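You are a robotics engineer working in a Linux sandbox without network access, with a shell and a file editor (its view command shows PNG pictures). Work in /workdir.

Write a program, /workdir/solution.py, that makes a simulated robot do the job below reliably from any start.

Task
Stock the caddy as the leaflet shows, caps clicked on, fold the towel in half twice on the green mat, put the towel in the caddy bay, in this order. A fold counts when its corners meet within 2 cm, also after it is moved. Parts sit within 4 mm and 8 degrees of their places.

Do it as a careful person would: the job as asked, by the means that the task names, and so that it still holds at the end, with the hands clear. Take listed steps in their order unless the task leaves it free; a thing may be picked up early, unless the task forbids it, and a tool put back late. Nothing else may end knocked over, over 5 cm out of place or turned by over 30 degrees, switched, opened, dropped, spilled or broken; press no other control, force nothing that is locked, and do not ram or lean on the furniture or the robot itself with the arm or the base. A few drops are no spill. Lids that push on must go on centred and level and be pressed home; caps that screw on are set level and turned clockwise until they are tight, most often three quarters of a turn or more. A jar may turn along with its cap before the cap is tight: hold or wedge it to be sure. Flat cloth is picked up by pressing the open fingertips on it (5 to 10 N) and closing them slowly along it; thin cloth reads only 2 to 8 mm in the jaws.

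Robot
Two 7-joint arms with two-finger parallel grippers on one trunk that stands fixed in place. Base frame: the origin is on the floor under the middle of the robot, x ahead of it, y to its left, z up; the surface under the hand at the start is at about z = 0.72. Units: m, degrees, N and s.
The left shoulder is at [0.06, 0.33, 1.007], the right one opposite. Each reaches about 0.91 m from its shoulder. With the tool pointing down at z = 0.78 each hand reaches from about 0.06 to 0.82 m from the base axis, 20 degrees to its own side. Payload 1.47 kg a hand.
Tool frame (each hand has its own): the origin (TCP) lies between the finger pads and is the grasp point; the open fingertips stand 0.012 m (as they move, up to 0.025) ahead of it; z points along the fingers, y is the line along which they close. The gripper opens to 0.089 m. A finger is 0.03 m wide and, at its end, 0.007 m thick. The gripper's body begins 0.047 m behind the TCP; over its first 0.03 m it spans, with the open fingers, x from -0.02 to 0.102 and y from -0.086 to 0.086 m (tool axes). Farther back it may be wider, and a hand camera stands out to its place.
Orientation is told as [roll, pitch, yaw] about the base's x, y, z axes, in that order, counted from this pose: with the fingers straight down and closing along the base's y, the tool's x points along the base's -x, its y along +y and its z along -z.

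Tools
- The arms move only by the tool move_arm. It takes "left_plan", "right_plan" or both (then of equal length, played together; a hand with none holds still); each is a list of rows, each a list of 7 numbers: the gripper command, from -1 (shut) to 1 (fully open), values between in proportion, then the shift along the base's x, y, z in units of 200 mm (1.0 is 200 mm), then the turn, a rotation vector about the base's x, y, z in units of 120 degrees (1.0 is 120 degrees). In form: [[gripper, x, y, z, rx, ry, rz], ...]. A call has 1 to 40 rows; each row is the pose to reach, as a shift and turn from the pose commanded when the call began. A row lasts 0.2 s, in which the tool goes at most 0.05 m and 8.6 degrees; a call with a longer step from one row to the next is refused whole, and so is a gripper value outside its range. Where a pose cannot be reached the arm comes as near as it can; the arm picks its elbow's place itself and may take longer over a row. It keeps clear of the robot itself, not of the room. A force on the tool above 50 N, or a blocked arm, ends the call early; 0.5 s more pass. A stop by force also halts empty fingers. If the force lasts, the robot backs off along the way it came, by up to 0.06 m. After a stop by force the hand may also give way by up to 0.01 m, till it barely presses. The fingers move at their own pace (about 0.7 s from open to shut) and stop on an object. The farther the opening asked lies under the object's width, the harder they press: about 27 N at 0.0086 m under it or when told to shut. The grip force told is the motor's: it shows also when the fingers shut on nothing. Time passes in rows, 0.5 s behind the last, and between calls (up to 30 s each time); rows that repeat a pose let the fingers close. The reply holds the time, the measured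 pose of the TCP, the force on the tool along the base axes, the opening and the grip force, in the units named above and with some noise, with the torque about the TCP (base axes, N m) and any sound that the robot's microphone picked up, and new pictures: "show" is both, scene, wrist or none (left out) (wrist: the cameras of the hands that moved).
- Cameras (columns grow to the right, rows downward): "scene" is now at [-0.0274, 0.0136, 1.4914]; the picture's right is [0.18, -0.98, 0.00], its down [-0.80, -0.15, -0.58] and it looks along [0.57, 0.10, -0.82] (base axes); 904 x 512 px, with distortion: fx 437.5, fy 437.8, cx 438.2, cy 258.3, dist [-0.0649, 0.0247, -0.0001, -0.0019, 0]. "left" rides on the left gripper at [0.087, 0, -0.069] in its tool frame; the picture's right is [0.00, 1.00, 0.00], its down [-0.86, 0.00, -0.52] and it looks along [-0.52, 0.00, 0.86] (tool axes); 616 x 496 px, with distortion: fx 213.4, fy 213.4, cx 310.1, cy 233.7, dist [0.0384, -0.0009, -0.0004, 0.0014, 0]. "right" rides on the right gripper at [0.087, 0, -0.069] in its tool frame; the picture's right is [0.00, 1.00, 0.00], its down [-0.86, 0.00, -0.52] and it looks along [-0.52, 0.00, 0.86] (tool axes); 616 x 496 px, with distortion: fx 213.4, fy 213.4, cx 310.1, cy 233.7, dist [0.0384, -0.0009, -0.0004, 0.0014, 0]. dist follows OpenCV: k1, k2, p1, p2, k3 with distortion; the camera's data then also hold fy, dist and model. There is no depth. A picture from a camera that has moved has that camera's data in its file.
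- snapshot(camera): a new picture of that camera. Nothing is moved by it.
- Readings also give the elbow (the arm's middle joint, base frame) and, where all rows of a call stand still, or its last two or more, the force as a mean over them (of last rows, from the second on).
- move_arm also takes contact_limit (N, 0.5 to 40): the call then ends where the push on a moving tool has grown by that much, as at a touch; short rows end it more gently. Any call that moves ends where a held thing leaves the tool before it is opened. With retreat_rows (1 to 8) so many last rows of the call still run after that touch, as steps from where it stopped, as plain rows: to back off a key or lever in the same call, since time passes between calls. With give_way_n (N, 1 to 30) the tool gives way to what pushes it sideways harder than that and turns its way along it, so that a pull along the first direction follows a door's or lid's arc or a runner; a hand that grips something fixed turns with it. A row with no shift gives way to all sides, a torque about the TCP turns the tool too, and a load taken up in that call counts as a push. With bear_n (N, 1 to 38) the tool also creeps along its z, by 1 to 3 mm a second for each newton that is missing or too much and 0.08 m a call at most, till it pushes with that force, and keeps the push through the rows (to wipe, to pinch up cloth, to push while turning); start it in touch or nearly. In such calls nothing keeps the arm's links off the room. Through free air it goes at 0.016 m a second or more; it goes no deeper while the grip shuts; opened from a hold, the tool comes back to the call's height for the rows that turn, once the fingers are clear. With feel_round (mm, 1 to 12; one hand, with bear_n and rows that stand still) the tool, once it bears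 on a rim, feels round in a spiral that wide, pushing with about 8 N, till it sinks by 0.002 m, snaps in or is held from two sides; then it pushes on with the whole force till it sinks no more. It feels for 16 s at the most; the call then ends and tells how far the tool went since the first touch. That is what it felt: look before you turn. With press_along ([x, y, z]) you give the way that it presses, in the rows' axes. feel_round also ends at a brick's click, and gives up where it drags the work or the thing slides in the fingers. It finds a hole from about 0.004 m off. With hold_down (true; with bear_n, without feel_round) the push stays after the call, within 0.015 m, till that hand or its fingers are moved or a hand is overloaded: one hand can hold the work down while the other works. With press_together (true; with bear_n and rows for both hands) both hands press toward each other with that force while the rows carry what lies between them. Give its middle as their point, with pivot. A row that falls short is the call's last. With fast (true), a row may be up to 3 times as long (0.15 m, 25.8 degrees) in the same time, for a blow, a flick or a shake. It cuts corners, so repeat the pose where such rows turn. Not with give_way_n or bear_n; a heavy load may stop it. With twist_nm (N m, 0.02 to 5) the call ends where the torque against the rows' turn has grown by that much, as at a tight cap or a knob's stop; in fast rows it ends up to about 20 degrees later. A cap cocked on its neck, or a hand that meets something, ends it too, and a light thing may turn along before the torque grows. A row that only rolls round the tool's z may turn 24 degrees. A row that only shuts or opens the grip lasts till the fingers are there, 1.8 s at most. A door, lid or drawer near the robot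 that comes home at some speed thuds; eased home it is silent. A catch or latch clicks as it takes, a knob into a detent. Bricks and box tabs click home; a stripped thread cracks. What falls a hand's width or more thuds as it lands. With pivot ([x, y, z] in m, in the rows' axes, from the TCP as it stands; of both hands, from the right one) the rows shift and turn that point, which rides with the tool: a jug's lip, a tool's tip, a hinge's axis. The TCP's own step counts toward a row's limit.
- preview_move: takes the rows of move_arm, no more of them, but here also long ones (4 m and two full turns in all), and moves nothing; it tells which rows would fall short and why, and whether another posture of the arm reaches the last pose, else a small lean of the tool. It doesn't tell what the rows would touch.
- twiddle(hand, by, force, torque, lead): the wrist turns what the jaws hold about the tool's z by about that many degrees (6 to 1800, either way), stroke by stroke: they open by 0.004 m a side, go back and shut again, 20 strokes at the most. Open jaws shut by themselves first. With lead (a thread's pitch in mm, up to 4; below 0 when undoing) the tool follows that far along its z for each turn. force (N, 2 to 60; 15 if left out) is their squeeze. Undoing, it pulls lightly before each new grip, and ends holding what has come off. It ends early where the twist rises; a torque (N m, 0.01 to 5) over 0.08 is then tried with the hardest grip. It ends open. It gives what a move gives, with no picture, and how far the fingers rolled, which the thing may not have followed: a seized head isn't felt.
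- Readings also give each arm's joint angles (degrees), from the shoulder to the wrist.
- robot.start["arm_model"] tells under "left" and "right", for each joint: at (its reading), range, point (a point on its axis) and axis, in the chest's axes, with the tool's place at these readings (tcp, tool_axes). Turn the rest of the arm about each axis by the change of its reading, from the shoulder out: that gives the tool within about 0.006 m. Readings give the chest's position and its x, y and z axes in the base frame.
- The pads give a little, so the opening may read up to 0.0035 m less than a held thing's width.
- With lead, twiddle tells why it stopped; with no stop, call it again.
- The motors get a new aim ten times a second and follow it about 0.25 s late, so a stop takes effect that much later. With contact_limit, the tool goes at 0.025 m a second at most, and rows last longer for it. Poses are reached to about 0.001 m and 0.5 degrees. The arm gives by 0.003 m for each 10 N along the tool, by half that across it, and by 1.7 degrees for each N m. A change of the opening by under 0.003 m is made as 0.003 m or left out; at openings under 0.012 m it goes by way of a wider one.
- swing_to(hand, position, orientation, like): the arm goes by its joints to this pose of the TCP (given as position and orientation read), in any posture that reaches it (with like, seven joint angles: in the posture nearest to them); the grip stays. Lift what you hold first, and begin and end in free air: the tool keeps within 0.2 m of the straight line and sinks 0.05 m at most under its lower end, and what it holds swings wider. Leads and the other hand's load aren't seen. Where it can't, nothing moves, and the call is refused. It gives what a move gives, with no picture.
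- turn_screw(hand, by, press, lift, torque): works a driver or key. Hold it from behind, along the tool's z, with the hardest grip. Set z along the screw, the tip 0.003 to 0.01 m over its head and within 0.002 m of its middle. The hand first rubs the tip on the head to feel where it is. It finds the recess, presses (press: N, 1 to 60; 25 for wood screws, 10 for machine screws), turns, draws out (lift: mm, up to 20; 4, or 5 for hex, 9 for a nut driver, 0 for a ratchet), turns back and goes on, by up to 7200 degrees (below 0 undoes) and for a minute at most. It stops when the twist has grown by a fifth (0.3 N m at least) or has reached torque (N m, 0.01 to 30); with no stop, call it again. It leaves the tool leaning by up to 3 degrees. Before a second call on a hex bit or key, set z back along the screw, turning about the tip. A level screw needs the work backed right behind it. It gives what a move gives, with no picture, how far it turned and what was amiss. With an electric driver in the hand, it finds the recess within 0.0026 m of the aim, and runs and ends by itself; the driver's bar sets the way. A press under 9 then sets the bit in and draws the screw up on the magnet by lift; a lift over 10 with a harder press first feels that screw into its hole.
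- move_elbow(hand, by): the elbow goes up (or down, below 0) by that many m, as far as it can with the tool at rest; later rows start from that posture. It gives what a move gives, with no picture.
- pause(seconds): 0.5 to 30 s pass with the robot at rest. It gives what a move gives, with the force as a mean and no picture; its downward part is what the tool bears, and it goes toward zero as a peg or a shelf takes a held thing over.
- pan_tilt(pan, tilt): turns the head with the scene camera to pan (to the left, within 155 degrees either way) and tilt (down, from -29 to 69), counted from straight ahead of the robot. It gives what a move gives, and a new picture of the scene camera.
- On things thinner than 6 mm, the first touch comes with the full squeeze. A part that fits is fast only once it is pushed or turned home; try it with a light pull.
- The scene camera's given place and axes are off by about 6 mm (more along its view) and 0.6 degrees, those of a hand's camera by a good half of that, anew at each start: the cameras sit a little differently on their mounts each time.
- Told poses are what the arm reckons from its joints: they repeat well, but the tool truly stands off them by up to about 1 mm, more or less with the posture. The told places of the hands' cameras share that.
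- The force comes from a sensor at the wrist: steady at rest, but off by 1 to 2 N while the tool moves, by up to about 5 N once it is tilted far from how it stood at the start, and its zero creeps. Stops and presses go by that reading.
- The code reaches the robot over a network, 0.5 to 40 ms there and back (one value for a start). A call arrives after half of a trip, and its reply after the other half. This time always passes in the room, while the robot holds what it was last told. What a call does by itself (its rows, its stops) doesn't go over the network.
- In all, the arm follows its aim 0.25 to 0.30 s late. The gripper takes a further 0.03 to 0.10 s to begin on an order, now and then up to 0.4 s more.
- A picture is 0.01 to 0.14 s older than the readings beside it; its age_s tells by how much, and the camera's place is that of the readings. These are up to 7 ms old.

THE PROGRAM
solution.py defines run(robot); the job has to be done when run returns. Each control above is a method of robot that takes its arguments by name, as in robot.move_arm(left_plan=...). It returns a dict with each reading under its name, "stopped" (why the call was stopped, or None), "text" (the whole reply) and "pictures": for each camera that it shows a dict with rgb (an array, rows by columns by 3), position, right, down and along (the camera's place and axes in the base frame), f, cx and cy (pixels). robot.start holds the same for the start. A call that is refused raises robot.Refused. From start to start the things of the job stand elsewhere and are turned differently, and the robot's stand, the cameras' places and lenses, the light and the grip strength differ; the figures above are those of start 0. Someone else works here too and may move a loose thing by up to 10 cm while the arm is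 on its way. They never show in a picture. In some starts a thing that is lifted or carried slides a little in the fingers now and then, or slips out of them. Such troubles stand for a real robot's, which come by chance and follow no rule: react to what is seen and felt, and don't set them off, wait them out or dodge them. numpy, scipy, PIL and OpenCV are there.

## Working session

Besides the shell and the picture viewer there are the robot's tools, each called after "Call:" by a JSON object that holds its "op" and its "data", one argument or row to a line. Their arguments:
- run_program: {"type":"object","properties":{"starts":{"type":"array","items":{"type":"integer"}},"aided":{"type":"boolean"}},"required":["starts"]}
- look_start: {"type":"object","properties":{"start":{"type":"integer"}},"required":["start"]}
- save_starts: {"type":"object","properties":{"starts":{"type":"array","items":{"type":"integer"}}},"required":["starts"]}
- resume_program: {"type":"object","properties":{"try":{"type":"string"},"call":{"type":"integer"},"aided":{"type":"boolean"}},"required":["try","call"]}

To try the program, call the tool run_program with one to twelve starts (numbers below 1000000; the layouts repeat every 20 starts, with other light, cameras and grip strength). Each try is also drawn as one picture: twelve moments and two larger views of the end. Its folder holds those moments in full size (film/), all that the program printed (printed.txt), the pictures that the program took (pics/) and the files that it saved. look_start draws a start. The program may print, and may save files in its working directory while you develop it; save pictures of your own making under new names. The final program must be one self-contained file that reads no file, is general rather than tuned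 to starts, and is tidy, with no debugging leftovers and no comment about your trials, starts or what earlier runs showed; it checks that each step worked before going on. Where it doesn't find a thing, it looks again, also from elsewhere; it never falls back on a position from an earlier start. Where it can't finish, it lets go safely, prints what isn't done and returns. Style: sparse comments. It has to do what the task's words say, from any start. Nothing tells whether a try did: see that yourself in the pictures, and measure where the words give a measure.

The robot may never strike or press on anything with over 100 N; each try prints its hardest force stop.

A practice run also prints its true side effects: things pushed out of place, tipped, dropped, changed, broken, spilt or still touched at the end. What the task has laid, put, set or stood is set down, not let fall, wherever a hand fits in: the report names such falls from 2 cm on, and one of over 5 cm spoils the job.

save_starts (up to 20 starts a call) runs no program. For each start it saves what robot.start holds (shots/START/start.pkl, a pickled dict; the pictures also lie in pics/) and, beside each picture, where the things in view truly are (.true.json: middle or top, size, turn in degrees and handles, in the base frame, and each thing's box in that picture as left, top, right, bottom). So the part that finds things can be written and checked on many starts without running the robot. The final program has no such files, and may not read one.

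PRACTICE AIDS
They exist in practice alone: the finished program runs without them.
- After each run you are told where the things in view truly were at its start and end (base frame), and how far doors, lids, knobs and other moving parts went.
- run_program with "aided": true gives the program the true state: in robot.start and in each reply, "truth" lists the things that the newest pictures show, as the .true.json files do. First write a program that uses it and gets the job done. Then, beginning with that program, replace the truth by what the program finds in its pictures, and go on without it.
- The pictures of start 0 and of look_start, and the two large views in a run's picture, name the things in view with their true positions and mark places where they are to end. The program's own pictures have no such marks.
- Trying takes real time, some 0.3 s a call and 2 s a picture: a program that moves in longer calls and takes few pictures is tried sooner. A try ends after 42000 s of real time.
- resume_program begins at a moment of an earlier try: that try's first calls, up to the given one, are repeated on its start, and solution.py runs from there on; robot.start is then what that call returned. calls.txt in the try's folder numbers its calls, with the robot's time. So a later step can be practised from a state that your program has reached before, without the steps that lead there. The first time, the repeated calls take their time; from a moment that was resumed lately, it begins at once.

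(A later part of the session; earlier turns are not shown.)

```bash
cd /workdir; cat src/40_mat.py src/50_cloth.py
```

```text
# ---------------------------------------------------------------- the mat and the towel in pictures

class Mat:
    def __init__(self, x, y, yaw, depth, width):
        self.xy, self.yaw, self.half = np.array([x, y], float), float(yaw), np.array([depth, width]) / 2

    def world(self, uv):
        return self.xy + np.asarray(uv, float) @ turn2(self.yaw).T

    def local(self, xy):
        return (np.asarray(xy, float) - self.xy) @ turn2(self.yaw)


def channels(view):
    return cv2.split(cv2.GaussianBlur(view.rgb.astype(np.float32), (0, 0), 0.7) + 1)


def green_map(view):
    r, g, b = channels(view)
    return ramp(g / r, 1.15, 1.3) * ramp(g / b, 0.9, 1.0) * ramp(g, 15, 25)


def yellow_map(view):
    r, g, b = channels(view)
    return ramp(b / np.minimum(r, g), 0.62, 0.42) * ramp(g / r, 1.3, 1.15) * ramp(g / r, 0.55, 0.62) * ramp(g, 20, 30)


def largest_patch(mask):
    labels, count = ndimage.label(mask)
    return labels == 1 + np.bincount(labels.ravel(), minlength=2)[1:].argmax() if count else mask


def spot_mat(view):
    """The mat's rough place in a picture of the table, or None."""
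    grid = level_grid((0.6, 0.2), (0.4, 0.6), 0.004, MAT)
    green = largest_patch(ndimage.binary_opening(view.sample(green_map(view), grid) > 0.5, iterations=3))
    if green.sum() * 0.004 ** 2 < 0.05:
        return None
    centre, size, angle = cv2.minAreaRect(grid[green][:, :2].astype(np.float32))
    quarter = round(angle / 90)
    return Mat(*centre, angle - 90 * quarter, *(size[::-1] if quarter % 2 else size))


def mat_rims(view, mat, reach):
    """Pixels on the mat's edges, each with its edge's outward normal in the mat's axes."""
    grey, green = log_grey(view), green_map(view)
    offsets = np.linspace(-reach, reach, 25)
    pixels, normals = [], []
    for normal in np.array([(1, 0), (0, 1), (-1, 0), (0, -1)]):
        line = (normal + np.linspace(-0.95, 0.95, 40)[:, None] * normal[::-1]) * mat.half
        inner, outer = (view.sample(grey, lifted(mat.world(line[:, None] + (offsets + d)[:, None] * normal), MAT), 9)
                        for d in (-0.001, 0.001))
        offset, strength = peak_offsets(np.exp(outer) - np.exp(inner), offsets)
        rim = line + offset[:, None] * normal
        keep = (strength > 12) & (outer.max(1) < 8) & (view.sample(green, lifted(mat.world(rim - 0.006 * normal), MAT)) > 0.5)
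        rim = view.project(lifted(mat.world(rim), MAT))
        keep &= in_sight(view, rim)
        pixels.append(rim[keep])
        normals.append(np.tile(normal, (keep.sum(), 1)))
    return np.vstack(pixels), np.vstack(normals)


def fit_mat(views, mat):
    """Refine the mat and the mounting errors of the cameras in views {camera: [view, ...]} together."""
    prior = np.concatenate([[*mat.xy, mat.yaw, *(2 * mat.half)], *(seen[0].fix for seen in views.values())])
    spread = np.array([0.03, 0.03, 5, 0.03, 0.03] + [0.005, 0.005, 0.005, 0.009, 0.009, 0.009] * len(views))

    def unpack(values):
        return Mat(*values[:5]), [view.with_fix(fix) for fix, seen in zip(values[5:].reshape(-1, 6), views.values())
                                  for view in seen]

    def misfit(values, rims):
        mat, fixed = unpack(values)
        errors = [(mat.local(view.on_level(pixels, MAT)[:, :2]) * normals).sum(1) - np.abs(normals) @ mat.half
                  for view, (pixels, normals) in zip(fixed, rims) if len(pixels)]
        return np.concatenate([*errors, (values - prior) / spread * 0.001])

    state = prior
    for reach in (0.03, 0.012, 0.005, 0.003):
        mat, fixed = unpack(state)
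        rims = [mat_rims(view, mat, reach) for view in fixed]
        state = optimize.least_squares(misfit, state, args=(rims,), loss='cauchy', f_scale=reach / 4, x_scale=spread,
                                       max_nfev=15).x
    return Mat(*state[:5]), dict(zip(views, state[5:].reshape(-1, 6)))


def towel_in(view, centre, half, cell, z=MAT + 0.002):
    grid = level_grid(centre, half, cell, z)
    mask = (view.sample(yellow_map(view), grid) > 0.5) & in_sight(view, view.project(grid))
    return Outline(grid[largest_patch(ndimage.binary_opening(mask))][:, :2], cell, view.pos - z * UP)


class Outline:
    """The points of a level that the towel covers, as seen from eye (with its height over that level)."""

    def __init__(self, points, cell, eye):
        if len(points) * cell ** 2 < 2e-4:
            raise Missed('the towel is not where it was')
        self.points, self.cell, self.eye = points, cell, eye
        self.area = len(points) * cell ** 2

    def near(self, point, radius):
        return self.points[np.linalg.norm(self.points - point, axis=1) < radius]

    def angle(self, tip):
        """The angle that the cloth fills round a point."""
        return 360 * len(self.near(tip, 0.04)) * self.cell ** 2 / (math.pi * 0.04 ** 2)

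    def tip(self, inward):
        """The outermost point against a compass direction, and the direction in which the cloth lies from it."""
        points = self.points
        for _ in range(2):
            depth = points @ toward(inward)
            tip = points[depth < depth.min() + 0.004].mean(0)
            tip += toward(inward) * (depth.min() - tip @ toward(inward))
            points = self.near(tip, 0.045)
            inward += np.clip(wrap(heading(points.mean(0) - tip) - inward), -20, 20) if len(points) else 0
        return tip, inward

    def quad(self, axis, thick):
        """The figure of four straight edges that fits a towel so thick, lying roughly along a compass direction."""
        axis += (cv2.minAreaRect(self.points.astype(np.float32))[2] - axis + 45) % 90 - 45
        lines = []
        for normal in (axis + turn for turn in (0, 90, 180, 270)):
            out, along = (self.points @ turn2(normal)).T
            bins = np.linspace(*(along.min() + np.ptp(along) * np.array([0.12, 0.88])), 13)
            rim = [out[(along >= a) & (along < b)].max(initial=out.min()) for a, b in zip(bins, bins[1:])]
            slope, offset = stats.siegelslopes(rim, (bins[1:] + bins[:-1]) / 2)
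            offset -= thick * max(0, offset + slope * bins[6] - self.eye[:2] @ toward(normal)) / self.eye[2]
            lines.append((*(toward(normal) - np.clip(slope, -0.5, 0.5) * toward(normal + 90)),
                          offset + (slope - np.clip(slope, -0.5, 0.5)) * bins[6]))
        return Quad(np.array([np.linalg.solve(both[:, :2], both[:, 2]) for both in np.stack([lines, np.roll(lines, -1, 0)], 1)]), self)


class Quad:
    """Corners in the order front left, back left, back right, front right; the front is along the axis."""

    def __init__(self, corners, outline):
        self.corners, self.outline = corners, outline
        self.sides = np.linalg.norm(corners - np.roll(corners, -1, 0), axis=1)
        self.front, self.back = corners[[0, 3]], corners[[1, 2]]
        self.axis = heading(self.front.mean(0) - self.back.mean(0))

    def fits(self, length, width, less, more):
        """Whether it is a rectangle of about that size, filled to its corners."""
        errors = self.sides - [length, width, length, width]
        skew = np.ptp(np.linalg.norm(self.corners[:2] - self.corners[2:], axis=1))
        gaps = [np.linalg.norm(self.outline.points - corner, axis=1).min() for corner in self.corners]
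        filled = self.outline.area / max(cv2.contourArea(self.corners.astype(np.float32)), 1e-6)
        log('   quad', self.corners.round(3).tolist(), 'sides', self.sides.round(3), 'skew %.3f' % skew, 'gaps', np.round(gaps, 3), 'filled %.3f' % filled)
        return errors.min() > -less and errors.max() < more and skew < 0.03 and max(gaps) < 0.025 and abs(filled - 1.02) < 0.08


# ---------------------------------------------------------------- fingertip moves

TIP = 0.025
FINGER = 0.015


def gentle(poses):
    return all(np.linalg.norm(b[0] - a[0]) < 0.048 and (b[1] * a[1].inv()).magnitude() < math.radians(8.2)
               for a, b in zip(poses, poses[1:]))


class Hands:
    """Moves of the fingertips. A stance is (tip, nose, pitch, roll): the compass direction of the hand's camera
    side, how far the fingers point that way, and how far to the left of it. The hands lean further where their
    reach needs it."""

    def __init__(self, arms):
        self.arms = arms
        self.bearing, self.parked = {}, set()

    def tip(self, hand):
        pos, rot = self.arms.aim[hand]
        return pos - rot.apply(UP) * TIP

    def pose(self, hand, tip, nose, pitch, roll=0):
        rot = lean(roll, nose + 90) * attitude(nose + 180, pitch)
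        home, axis = self.arms.chain[hand].shoulder - tip, rot.apply(UP)
        far = np.linalg.norm(home)
        least, most = np.arccos(np.clip((far ** 2 + 0.27 ** 2 - np.array([0.3, 0.695]) ** 2) / (2 * far * 0.27), -1, 0.97))
        angle = math.acos(axis @ home / far)
        rot = Rot.from_rotvec(unit(np.cross(home, axis)) * (np.clip(angle, least, most) - angle)) * rot
        return tip + rot.apply(UP) * TIP, rot

    def enter(self, hand, tip, nose, pitch=0):
        arrived = self.arms.swing(hand, *self.pose(hand, np.array(tip, float), nose, pitch))
        if arrived:
            self.bearing[hand] = (nose, pitch, 0)
            self.parked.discard(hand)
        return arrived

    def park(self, hand):
        if hand not in self.parked and self.enter(hand, [0.3, SIDES[hand] * 0.55, 1.03], 0):
            self.parked.add(hand)
        return hand in self.parked

    def go(self, ways, step=0.04, gap=None, **options):
        """Follow ways {hand: [stance, ...]} of equal length together; a stance may be cut short."""
        arms = self.arms
        rows = {h: [(*arms.aim[h], None)] for h in ways}
        last = {h: (self.tip(h), *self.bearing[h]) for h in ways}
        for goals in zip(*ways.values()):
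            goals = {h: (np.array(goal[0], float), *goal[1:], *last[h][len(goal):]) for h, goal in zip(ways, goals)}
            least = max(math.ceil(np.linalg.norm(goals[h][0] - last[h][0]) / step - 1e-6) for h in ways) or 1
            for count in range(least, least + 60):
                legs = {h: [self.pose(h, *(a + (b - a) * t for a, b in zip(last[h], goals[h])))
                            for t in np.arange(1, count + 1) / count] for h in ways}
                if all(gentle(legs[h]) and gentle([self.pose(h, *last[h]), legs[h][0]]) for h in ways):
                    break
            for h in ways:
                if not gentle([rows[h][-1], legs[h][0]]):
                    legs[h] = arms.line(h, *legs[h][0], start=rows[h][-1]) + legs[h][1:]
                rows[h] += [(*leg[:2], arms.gap[h] if gap is None else gap) for leg in legs[h]]
            last = goals
        self.bearing.update({h: last[h][1:] for h in ways})
        return arms.play({h: rows[h][1:] for h in ways}, **options)
```

```bash
cd /workdir; cat src/60_towel.py; cat dev/e30.py
```

```text
# ---------------------------------------------------------------- the towel

LONG, SHORT = 0.36, 0.3
HOLDS = 0.0012
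HIGH = 0.98
PITCH = 25
HEM = 0.045
# Compass directions of the spread towel's length and of the first crease, chosen to suit the arms' reach.
SPREAD, CREASE = -15, 120
# How two hands stand on a line from the right to the left one: each nose's turn from that line, and the pitch.
FACING = ((-180, PITCH), (0, PITCH))
HANGING = ((-180, 0), (0, 0))
AHEAD = ((-135, PITCH), (-45, PITCH))
STEEP = ((-135, 0), (-45, 0))
IN_LINE = ((0, 0), (0, 45))
APART = ((0, -15), (0, 20))
IN_BAY = ((0, -25), (0, 0))


def over(point, height, nose, pitch, roll=0):
    """The stance that has the fingers' lowest corners at a height over the mat."""
    return at(point, MAT + height + FINGER * abs(toward(pitch)[1])), nose, pitch, roll


def pair(middle, height, line, span, form, roll=0):
    return {hand: over(middle + side * toward(line) * span / 2, height, line + turn, pitch, roll)
            for (hand, side), (turn, pitch) in zip(SIDES.items(), form)}


class Towel:
    def __init__(self, arms, hands, caddy, bodies):
        self.arms, self.hands, self.caddy, self.bodies = arms, hands, caddy, bodies
        self.mat, self.holding = None, set()
        self.folds, self.smoothed = 0, 0

    def go(self, ways, **options):
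        arms, hands = self.arms, self.hands
        hands.go(ways, **options)
        if any(arms.opening(hand) < HOLDS for hand in self.holding):
            raise Missed('the towel slipped out')
        if 'contact_limit' not in options and any(np.linalg.norm(hands.tip(h) - way[-1][0]) > 0.015 for h, way in ways.items()):
            raise Missed('a hand did not get there')

    def both(self, stances, **options):
        self.go({hand: [stance[hand] for stance in stances] for hand in HANDS}, **options)

    def enter(self, stances):
        for hand, (tip, nose, pitch, _) in stances.items():
            if not self.hands.enter(hand, at(tip, HIGH), nose, pitch):
                raise Missed('a hand did not get there')

    def held(self):
        """The middle, direction and length of the line between the fingertips."""
        left, right = (self.hands.tip(hand)[:2] for hand in HANDS)
        return (left + right) / 2, heading(left - right), np.linalg.norm(left - right)

    def withdraw(self, which=HANDS):
        hands = self.hands
        busy = [hand for hand in which if hand not in hands.parked]
        if busy:
            hands.go({hand: [(at(hands.tip(hand), max(HIGH, hands.tip(hand)[2])),)] for hand in busy})
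        for hand in busy[::-1] * 2:
            hands.park(hand)

    def survey(self):
        """Find the mat, and learn from its edges how the cameras are mounted."""
        arms, hands = self.arms, self.hands
        for turn in (0, 20, -20):
            if turn:
                arms.robot.pan_tilt(pan=10 + turn, tilt=55)
            views = {'scene': [arms.look('scene')]}
            rough = spot_mat(views['scene'][0])
            if rough:
                break
        else:
            raise Failed('the mat was not found')
        for hand, side in SIDES.items():
            stances = [(at(rough.world(uv), z), side * nose, 0) for uv, z, nose in (
                ((-0.13, 0.1 * side - 0.04), HIGH, -50), ((-0.1, -0.06), 0.92, 30), ((-0.06, 0.05 * side - 0.02), HIGH, 100))]
            if hands.enter(hand, *stances[0]):
                views[hand] = [arms.look(hand)]
                for stance in stances[1:]:
                    hands.go({hand: [stance]})
                    views[hand].append(arms.look(hand))
            self.withdraw()
        self.mat, fixes = fit_mat(views, rough)
        arms.fix.update(fixes)
        log('mat', self.mat.xy.round(4), round(self.mat.yaw, 2), (self.mat.half * 2).round(4), {k: v.round(4).tolist() for k, v in fixes.items()})

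    def outline(self):
        return towel_in(self.arms.look('scene'), self.mat.world([0, -0.12]), (0.3, 0.36), 0.002)

    def unmoved(self, outline):
        """Make sure that no mat shows where the towel was."""
        view = self.arms.look('scene')
        shift = 0.008 * np.array([toward(angle) for angle in range(0, 360, 90)])
        bare = (view.sample(green_map(view), lifted(outline.points[::7, None] + shift, MAT)) > 0.5).all(1)
        if bare.mean() > 0.01:
            raise Missed('the towel was moved')

    def pinch(self, stances, gap, anchor=np.zeros(2)):
        """Pinch up the cloth under the stances; with an anchor direction, the finger on that side stands still."""
        arms = self.arms
        press = {'bear_n': 5.5, 'press_along': [0, 0, -1]}
        self.go({hand: [stance] for hand, stance in stances.items()}, gap=gap, step=0.02)
        arms.play({hand: [(*arms.aim[hand], gap)] * 5 for hand in stances}, **press)
        arms.play({hand: [(arms.aim[hand][0] + at(anchor * (gap - rest) / 2, 0), arms.aim[hand][1], rest)
                          for rest in np.linspace(gap, 0.015, 10)[1:]] for hand in stances}, **press)
        arms.play({hand: [(arms.aim[hand][0] + 0.005 * UP, arms.aim[hand][1], rest) for rest in (0.015, 0.015, 0)]
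                   for hand in stances})
        self.hands.go({hand: [(self.hands.tip(hand) + 0.02 * UP,)] for hand in stances}, step=0.015)
        self.holding |= {hand for hand in stances if arms.opening(hand) >= HOLDS}
        log('   pinch', arms.reply['time_s'], {h: arms.opening(h) for h in stances})
        if not self.holding >= set(stances):
            raise Missed('the fingers caught no cloth')

    def let_go(self, which, gap=0.04):
        """Open, and draw the fingers back along the pinched ridge."""
        hands = self.hands
        self.holding -= set(which)
        self.arms.play({hand: [(*self.arms.aim[hand], gap)] for hand in which})
        hands.go({hand: [(hands.tip(hand) + at(-back * toward(hands.bearing[hand][0]), up),)
                         for back, up in ((0.015, 0.012), (0.03, 0.07))] for hand in which}, step=0.02)

    def put_down(self):
        """Lay on the mat whatever the hands still hold."""
        hands = self.hands
        self.holding = {hand for hand in self.holding if self.arms.opening(hand) >= HOLDS}
        self.withdraw([hand for hand in HANDS if hand not in self.holding])
        if self.holding:
            tips = {hand: hands.tip(hand) for hand in self.holding}
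            middle = np.mean(list(tips.values()), 0)
            shift = self.mat.world(np.clip(self.mat.local(middle[:2]), -0.13, 0.13)) - middle[:2]
            if np.linalg.norm(shift) > 0.03:
                hands.go({hand: [(at(tip, 1.05),), (at(tip[:2] + shift, 1.05),)] for hand, tip in tips.items()})
            for z, options in ((min(middle[2], MAT + 0.08), {}), (MAT + 0.025, {'contact_limit': 6})):
                hands.go({hand: [(at(hands.tip(hand), z),)] for hand in tips}, **options)
            self.let_go(list(tips))

    # Spreading

    def stance_at(self, hand, tip, height, inset=0.02):
        point, nose = tip
        outward = heading(point - self.arms.chain[hand].shoulder[:2])
        nose = outward + np.clip(wrap(nose - outward), -135, 135)
        return over(point + (inset + FINGER) * toward(nose), height, nose, PITCH)

    def scoop(self, hand, tip):
        """Pinch a tip of the towel, (point, direction of the cloth), after a close look."""
        if hand in self.hands.parked:
            self.enter({hand: self.stance_at(hand, tip, 0)})
        self.go({hand: [self.stance_at(hand, tip, height, 0) for height in (0.12, 0.05)]}, gap=0.06)
        seen = towel_in(self.arms.look(hand), tip[0], 0.045, 0.001).tip(tip[1])
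        log('  scoop', hand, seen[0].round(3), round(seen[1]), 'from', tip[0].round(3), round(tip[1]), nearest(seen[0]))
        if np.linalg.norm(seen[0] - tip[0]) > 0.04:
            raise Missed('the towel is not where it was')
        self.go({hand: [self.stance_at(hand, seen, 0.04)]})
        self.pinch({hand: self.stance_at(hand, seen, 0.004)}, 0.06)

    def loose_tip(self, outline):
        """The sharpest tip of the heap that the left hand has room to take."""
        def cost(tip):
            pos, rot = self.hands.pose('left', *self.stance_at('left', tip, 0.01))
            room = room_for(pos + np.vstack(hand_points(0.06)) @ tool_axes(rot).T, self.bodies, self.caddy)
            return abs(outline.angle(tip[0]) - 80) + 0.2 * abs(wrap(tip[1])) + 1000 * (room < 0.015)

        return min((outline.tip(inward) for inward in range(-120, 121, 15)), key=cost)

    def trail(self):
        """Let the towel hang from the left hand, and draw it out on the mat; returns the tip that hung lowest."""
        hands, mat = self.hands, self.mat
        start, way = mat.world([-0.21, -0.19]), toward(48)
        self.go({'left': [(at(hands.tip('left'), HIGH), hands.bearing['left'][0], 0), over(start, 0.47, -120, 0)]})
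        corners(self.arms)
        self.go({'left': [over(start + s * way, height, -120, 0) for s, height in ((0.04, 0.42), (0.48, 0.15))]}, step=0.03)
        return towel_in(self.arms.look('scene'), start + 0.2 * way, 0.2, 0.002).tip(48)

    def stretch(self, middle, height, line, most, form, limit):
        """Draw the hands apart until the cloth between them is taut; returns the span that leaves it just slack."""
        self.both([pair(middle, height, line, most, form)], step=0.005, contact_limit=limit)
        log('   span', round(self.held()[2], 3), [self.arms.opening(h) for h in HANDS])
        return self.held()[2] - 0.002 * limit

    def open_out(self, outline):
        """Get two opposite corners by letting the towel hang, from these the ends of a short edge, and lay it out."""
        hands, mat = self.hands, self.mat
        tip = self.loose_tip(outline)
        for last in (False, False, True):
            self.scoop('left', tip)
            tip = self.trail()
            log('  tail', round(np.linalg.norm(tip[0] - hands.tip('left')[:2]), 3), round(tip[1]))
            if last or np.linalg.norm(tip[0] - hands.tip('left')[:2]) > 0.29:
                break
            self.put_down()
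            self.go({'left': [(at(hands.tip('left'), MAT + 0.15),)]})
            tip = self.outline().tip(48)
        self.scoop('right', tip)

        end, way = mat.world([0.04, 0]), toward(-30)
        middle, line, span = self.held()
        self.both([pair(middle, 0.17, line, span, HANGING), pair(end - 0.26 * way, 0.28, 60, span, HANGING)])
        span = self.stretch(end - 0.26 * way, 0.28, 60, 0.46, HANGING, 3)
        corners(self.arms)
        self.both([pair(end - s * way, height, 60, span, HANGING) for s, height in
                   ((0.28, 0.24), (0.24, 0.2), (0.14, 0.15), (0.06, 0.09), (0, 0.018))], step=0.03)
        self.let_go(['left'])
        self.go({'left': [(at(hands.tip('left'), MAT + 0.18),)]})
        self.scoop('left', self.outline().tip(0))

        start, way = mat.world([-0.205, 0.04]), toward(SPREAD)
        middle, line, span = self.held()
        span = min(span, 0.24)
        self.both([pair(middle, 0.2, line, span, STEEP), pair(start, 0.39, SPREAD + 90, span, STEEP)])
        span = self.stretch(start, 0.39, SPREAD + 90, 0.35, STEEP, 2)
        start += toward(SPREAD + 90) * (span - 0.25) / 2
        corners(self.arms)
        self.both([pair(start + s * way, height, SPREAD + 90, span, STEEP) for s, height in
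                   ((-0.03, 0.35), (0.01, 0.3), (0.09, 0.245), (0.19, 0.165), (0.29, 0.07), (0.335, 0.018))], step=0.03)
        self.let_go(HANDS)

    def free_edge(self, outline):
        """The two corners next to the robot if they are the ends of a short edge that lies open, else None."""
        tips = {hand: outline.tip(SPREAD - 45 * side) for hand, side in SIDES.items()}
        length = np.linalg.norm(tips['left'][0] - tips['right'][0])
        log('   edge', round(length, 3), [round(outline.angle(t[0])) for t in tips.values()], 'area %.2f' % (outline.area / LONG / SHORT))
        square = all(abs(outline.angle(point) - 95) < 30 for point, _ in tips.values())
        return tips if square and abs(length - SHORT + 0.008) < 0.022 and outline.area > 0.55 * LONG * SHORT else None

    def smooth(self, tips):
        """Lift the towel by its near corners, and lay it out again toward the robot."""
        for hand in HANDS[::-1]:
            self.scoop(hand, tips[hand])
        end, way = self.mat.world([-0.195, 0.035]), toward(SPREAD)
        middle, line, span = self.held()
        self.both([pair(middle + 0.08 * way, 0.17, line, span, AHEAD), pair(end + 0.33 * way, 0.38, SPREAD + 90, span, AHEAD)], step=0.03)
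        span = self.stretch(end + 0.33 * way, 0.38, SPREAD + 90, SHORT, AHEAD, 1.5)
        corners(self.arms)
        self.both([pair(end + s * way, height, SPREAD + 90, span, AHEAD) for s, height in
                   ((0.35, 0.34), (0.32, 0.295), (0.24, 0.235), (0.14, 0.155), (0.04, 0.06), (0, 0.01))], step=0.03)
        self.let_go(HANDS, 0.03)

    # Folding

    def fold_once(self, quad):
        """Pinch the middles of the long edges, so that the halves hang together, and lay them down."""
        true, other = (quad.front, quad.back) if self.smoothed else (quad.back, quad.front)
        left, right = (corner + unit(far - corner) * LONG / 2 for corner, far in zip(true, other))
        middle, line, span = (left + right) / 2, heading(left - right), np.linalg.norm(left - right) - 0.014 - 2 * FINGER
        self.enter(pair(middle, 0, line, span + 0.06, FACING))
        self.both([pair(middle, 0.04, line, span, FACING)], gap=0.05)
        self.unmoved(quad.outline)
        self.pinch(pair(middle, 0.004, line, span, FACING), 0.05)
        way = toward(CREASE + 90)
        start = self.mat.world([-0.06, -0.005]) - 0.11 * way
        self.both([pair(middle, 0.115, line, span, FACING), pair(start - 0.015 * way, 0.2, CREASE, span, FACING)], step=0.03)
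        span = self.stretch(start - 0.015 * way, 0.2, CREASE, SHORT, FACING, 1.5)
        corners(self.arms)
        self.both([pair(start + s * way, height, CREASE, span, FACING) for s, height in
                   ((0, 0.154), (0.03, 0.129), (0.165, 0.019), (0.175, 0.007))], step=0.02)
        self.let_go(HANDS, 0.022)

    def hem(self, quad, form, roll):
        """Gather the back edge with both hands, all layers together, leaving the rest as it lies."""
        edge = quad.back[::-1]
        line = heading(edge[0] - edge[1])
        way = toward(line + 90)
        left, right = (end - side * toward(line) * (0.012 + FINGER * toward(pitch)[0])
                       for end, side, (_, pitch) in zip(edge, SIDES.values(), form))
        middle, span = (left + right) / 2 + (HEM - 0.03) * way, np.linalg.norm(left - right)
        self.enter(pair(middle, 0, line, span + 0.1, form))
        self.both([pair(middle, 0.04, line, span, form, roll)], gap=0.06)
        self.unmoved(quad.outline)
        self.pinch(pair(middle, 0.004, line, span, form, roll), 0.06, way)

    def comb(self, middle, height, line, span, form, way):
        """Open, and stroke the gathered edge flat."""
        self.holding = set()
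        self.arms.play({hand: [(*self.arms.aim[hand], 0.04)] for hand in HANDS})
        self.both([pair(middle + s * way, height + up, line, span, form) for s, up in ((0, 0.004), (0.08, 0))], step=0.01)
        self.both([pair(middle + 0.08 * way, height + 0.04, line, span, form)])

    def pat(self, middle, line, span, form):
        arms = self.arms
        self.both([pair(middle, height, line, span, form) for height in (0.06, 0.015)], gap=0, step=0.02)
        arms.play({hand: [(*arms.aim[hand], 0)] * 12 for hand in HANDS}, bear_n=18, press_along=[0, 0, -1])
        self.both([pair(middle, 0.06, line, span, form)], step=0.02)

    def fold_twice(self, quad):
        """Lay one end of the strip over onto the other."""
        edge, goal = quad.back[::-1], quad.front[::-1]
        self.hem(quad, IN_LINE, 5)
        middle, line, span = self.held()
        turned = heading(goal[0] - goal[1])
        way = toward(turned + 90)
        end = goal.mean(0) + (middle - edge.mean(0)) @ toward(line) * toward(turned) - (HEM + 0.007) * way
        radius = np.linalg.norm(end - middle) / 2
        self.both([pair(middle + (end - middle) * (1 - toward(angle)[0]) / 2, 0.015 + 0.85 * radius * toward(angle)[1],
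                        line + (turned - line) * angle / 180, span, IN_LINE) for angle in range(30, 180, 20)], step=0.02)
        spread_of(self.arms, 'placed', 'right')
        self.comb(end, 0.015, turned, span, IN_LINE, way)
        spread_of(self.arms, 'combed', 'right')
        self.pat(goal.mean(0) - 0.016 * way, turned, span + 0.015, IN_LINE)

    def carry(self, quad):
        """Take the folded towel by its crease and lay it in the bay, the same side up."""
        self.hem(quad, APART, 10)
        middle, line, span = self.held()
        bay = self.caddy.world(BAY)
        across = (self.caddy.yaw + 90) % 180
        way = toward(across - 90)
        self.both([pair(middle + s * toward(line + 90), height, line, span, APART) for s, height in ((0.03, 0.1), (0.05, 0.2))]
                  + [pair(bay - 0.085 * way + s * toward(across), height, across, span, IN_BAY) for s, height in ((0.1, 0.2), (0, 0.17))], step=0.03)
        spread_of(self.arms, 'hang')
        self.both([pair(bay + s * way, height, across, span, IN_BAY) for s, height in
                   ((-0.1, 0.135), (-0.075, 0.112), (-0.03, 0.07), (0.005, 0.03), (0.025, 0.02))], step=0.015)
        spread_of(self.arms, 'laid', 'right')
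        self.holding = set()
        self.arms.play({hand: [(*self.arms.aim[hand], 0.03)] for hand in HANDS})
        self.both([pair(bay + s * way, height, across, span, IN_BAY) for s, height in ((0.028, 0.035), (0.025, 0.07))], step=0.015)
        spread_of(self.arms, 'combed', 'right')
        self.both([pair(bay, 0.26, across, span + 0.04, IN_BAY)])

    def advance(self):
        """Do what the towel needs next; True once it is in the bay."""
        outline = self.outline()
        strip, flat = outline.quad(CREASE, 0.004 * self.folds), outline.quad(SPREAD, 0)
        log('STEP', self.arms.reply['time_s'], 'folds', self.folds, 'smoothed', self.smoothed)
        folded(self.folds)
        if self.folds == 2 and strip.fits(SHORT / 2, LONG / 2, 0.02, 0.025):
            self.carry(strip)
            return True
        if self.folds == 1 and strip.fits(SHORT, LONG / 2, 0.018, 0.018):
            self.fold_twice(strip)
            self.folds = 2
            return False
        self.folds = 0
        if flat.fits(LONG, SHORT, 0.018, 0.015):
            self.fold_once(flat)
            self.folds, self.smoothed = 1, 0
        elif self.smoothed < 2 and self.free_edge(outline):
            self.smoothed += 1
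            self.smooth(self.free_edge(outline))
        else:
            self.smoothed = 0
            self.open_out(outline)
        return False

    def stow(self):
        self.survey()
        for _ in range(ROUNDS):
            try:
                if self.advance():
                    return self.withdraw()
            except (Missed, self.arms.robot.Refused) as reason:
                print(f'Looking again: {reason}.')
                log('MISSED', self.arms.reply['time_s'], reason)
                self.put_down()
            self.withdraw()
        raise Failed('the towel could not be folded and laid in the bay')


ROUNDS = 9

import traceback
_advance = Towel.advance
STATES = []
def _adv(self):
    STATES.append(dict(t=self.arms.reply['time_s'], mat=[*self.mat.xy, self.mat.yaw, *(2 * self.mat.half)], caddy=[*self.caddy.xy, self.caddy.yaw],
                       fix={k: v.tolist() for k, v in self.arms.fix.items()}, folds=self.folds, smoothed=self.smoothed))
    pickle.dump(STATES, open('states.pkl', 'wb'))
    return _advance(self)
Towel.advance = _adv

def run(robot):
    a = Arms(robot); H = Hands(a)
    H.park('left')
    S = Stocker(a, H)
    try:
        S.stock()
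    except Failed as e:
        print('FAILED', e); log('FAILED', e)
    except Exception:
        log(traceback.format_exc()); print('CRASH in stock')
    log('STOCKED', a.reply['time_s'])
    a.move('right', at(a.aim['right'][0], 1.0), gap=FULL)
    H.park('right')
    try:
        Towel(a, H, S.caddy, list(S.bodies.values())).stow()
    except Failed as e:
        print('FAILED', e); log('FAILED', e)
    except Exception:
        log(traceback.format_exc()); print('CRASH in towel')
    a.look('scene'); log('END', a.reply['time_s']); folded(2)
```

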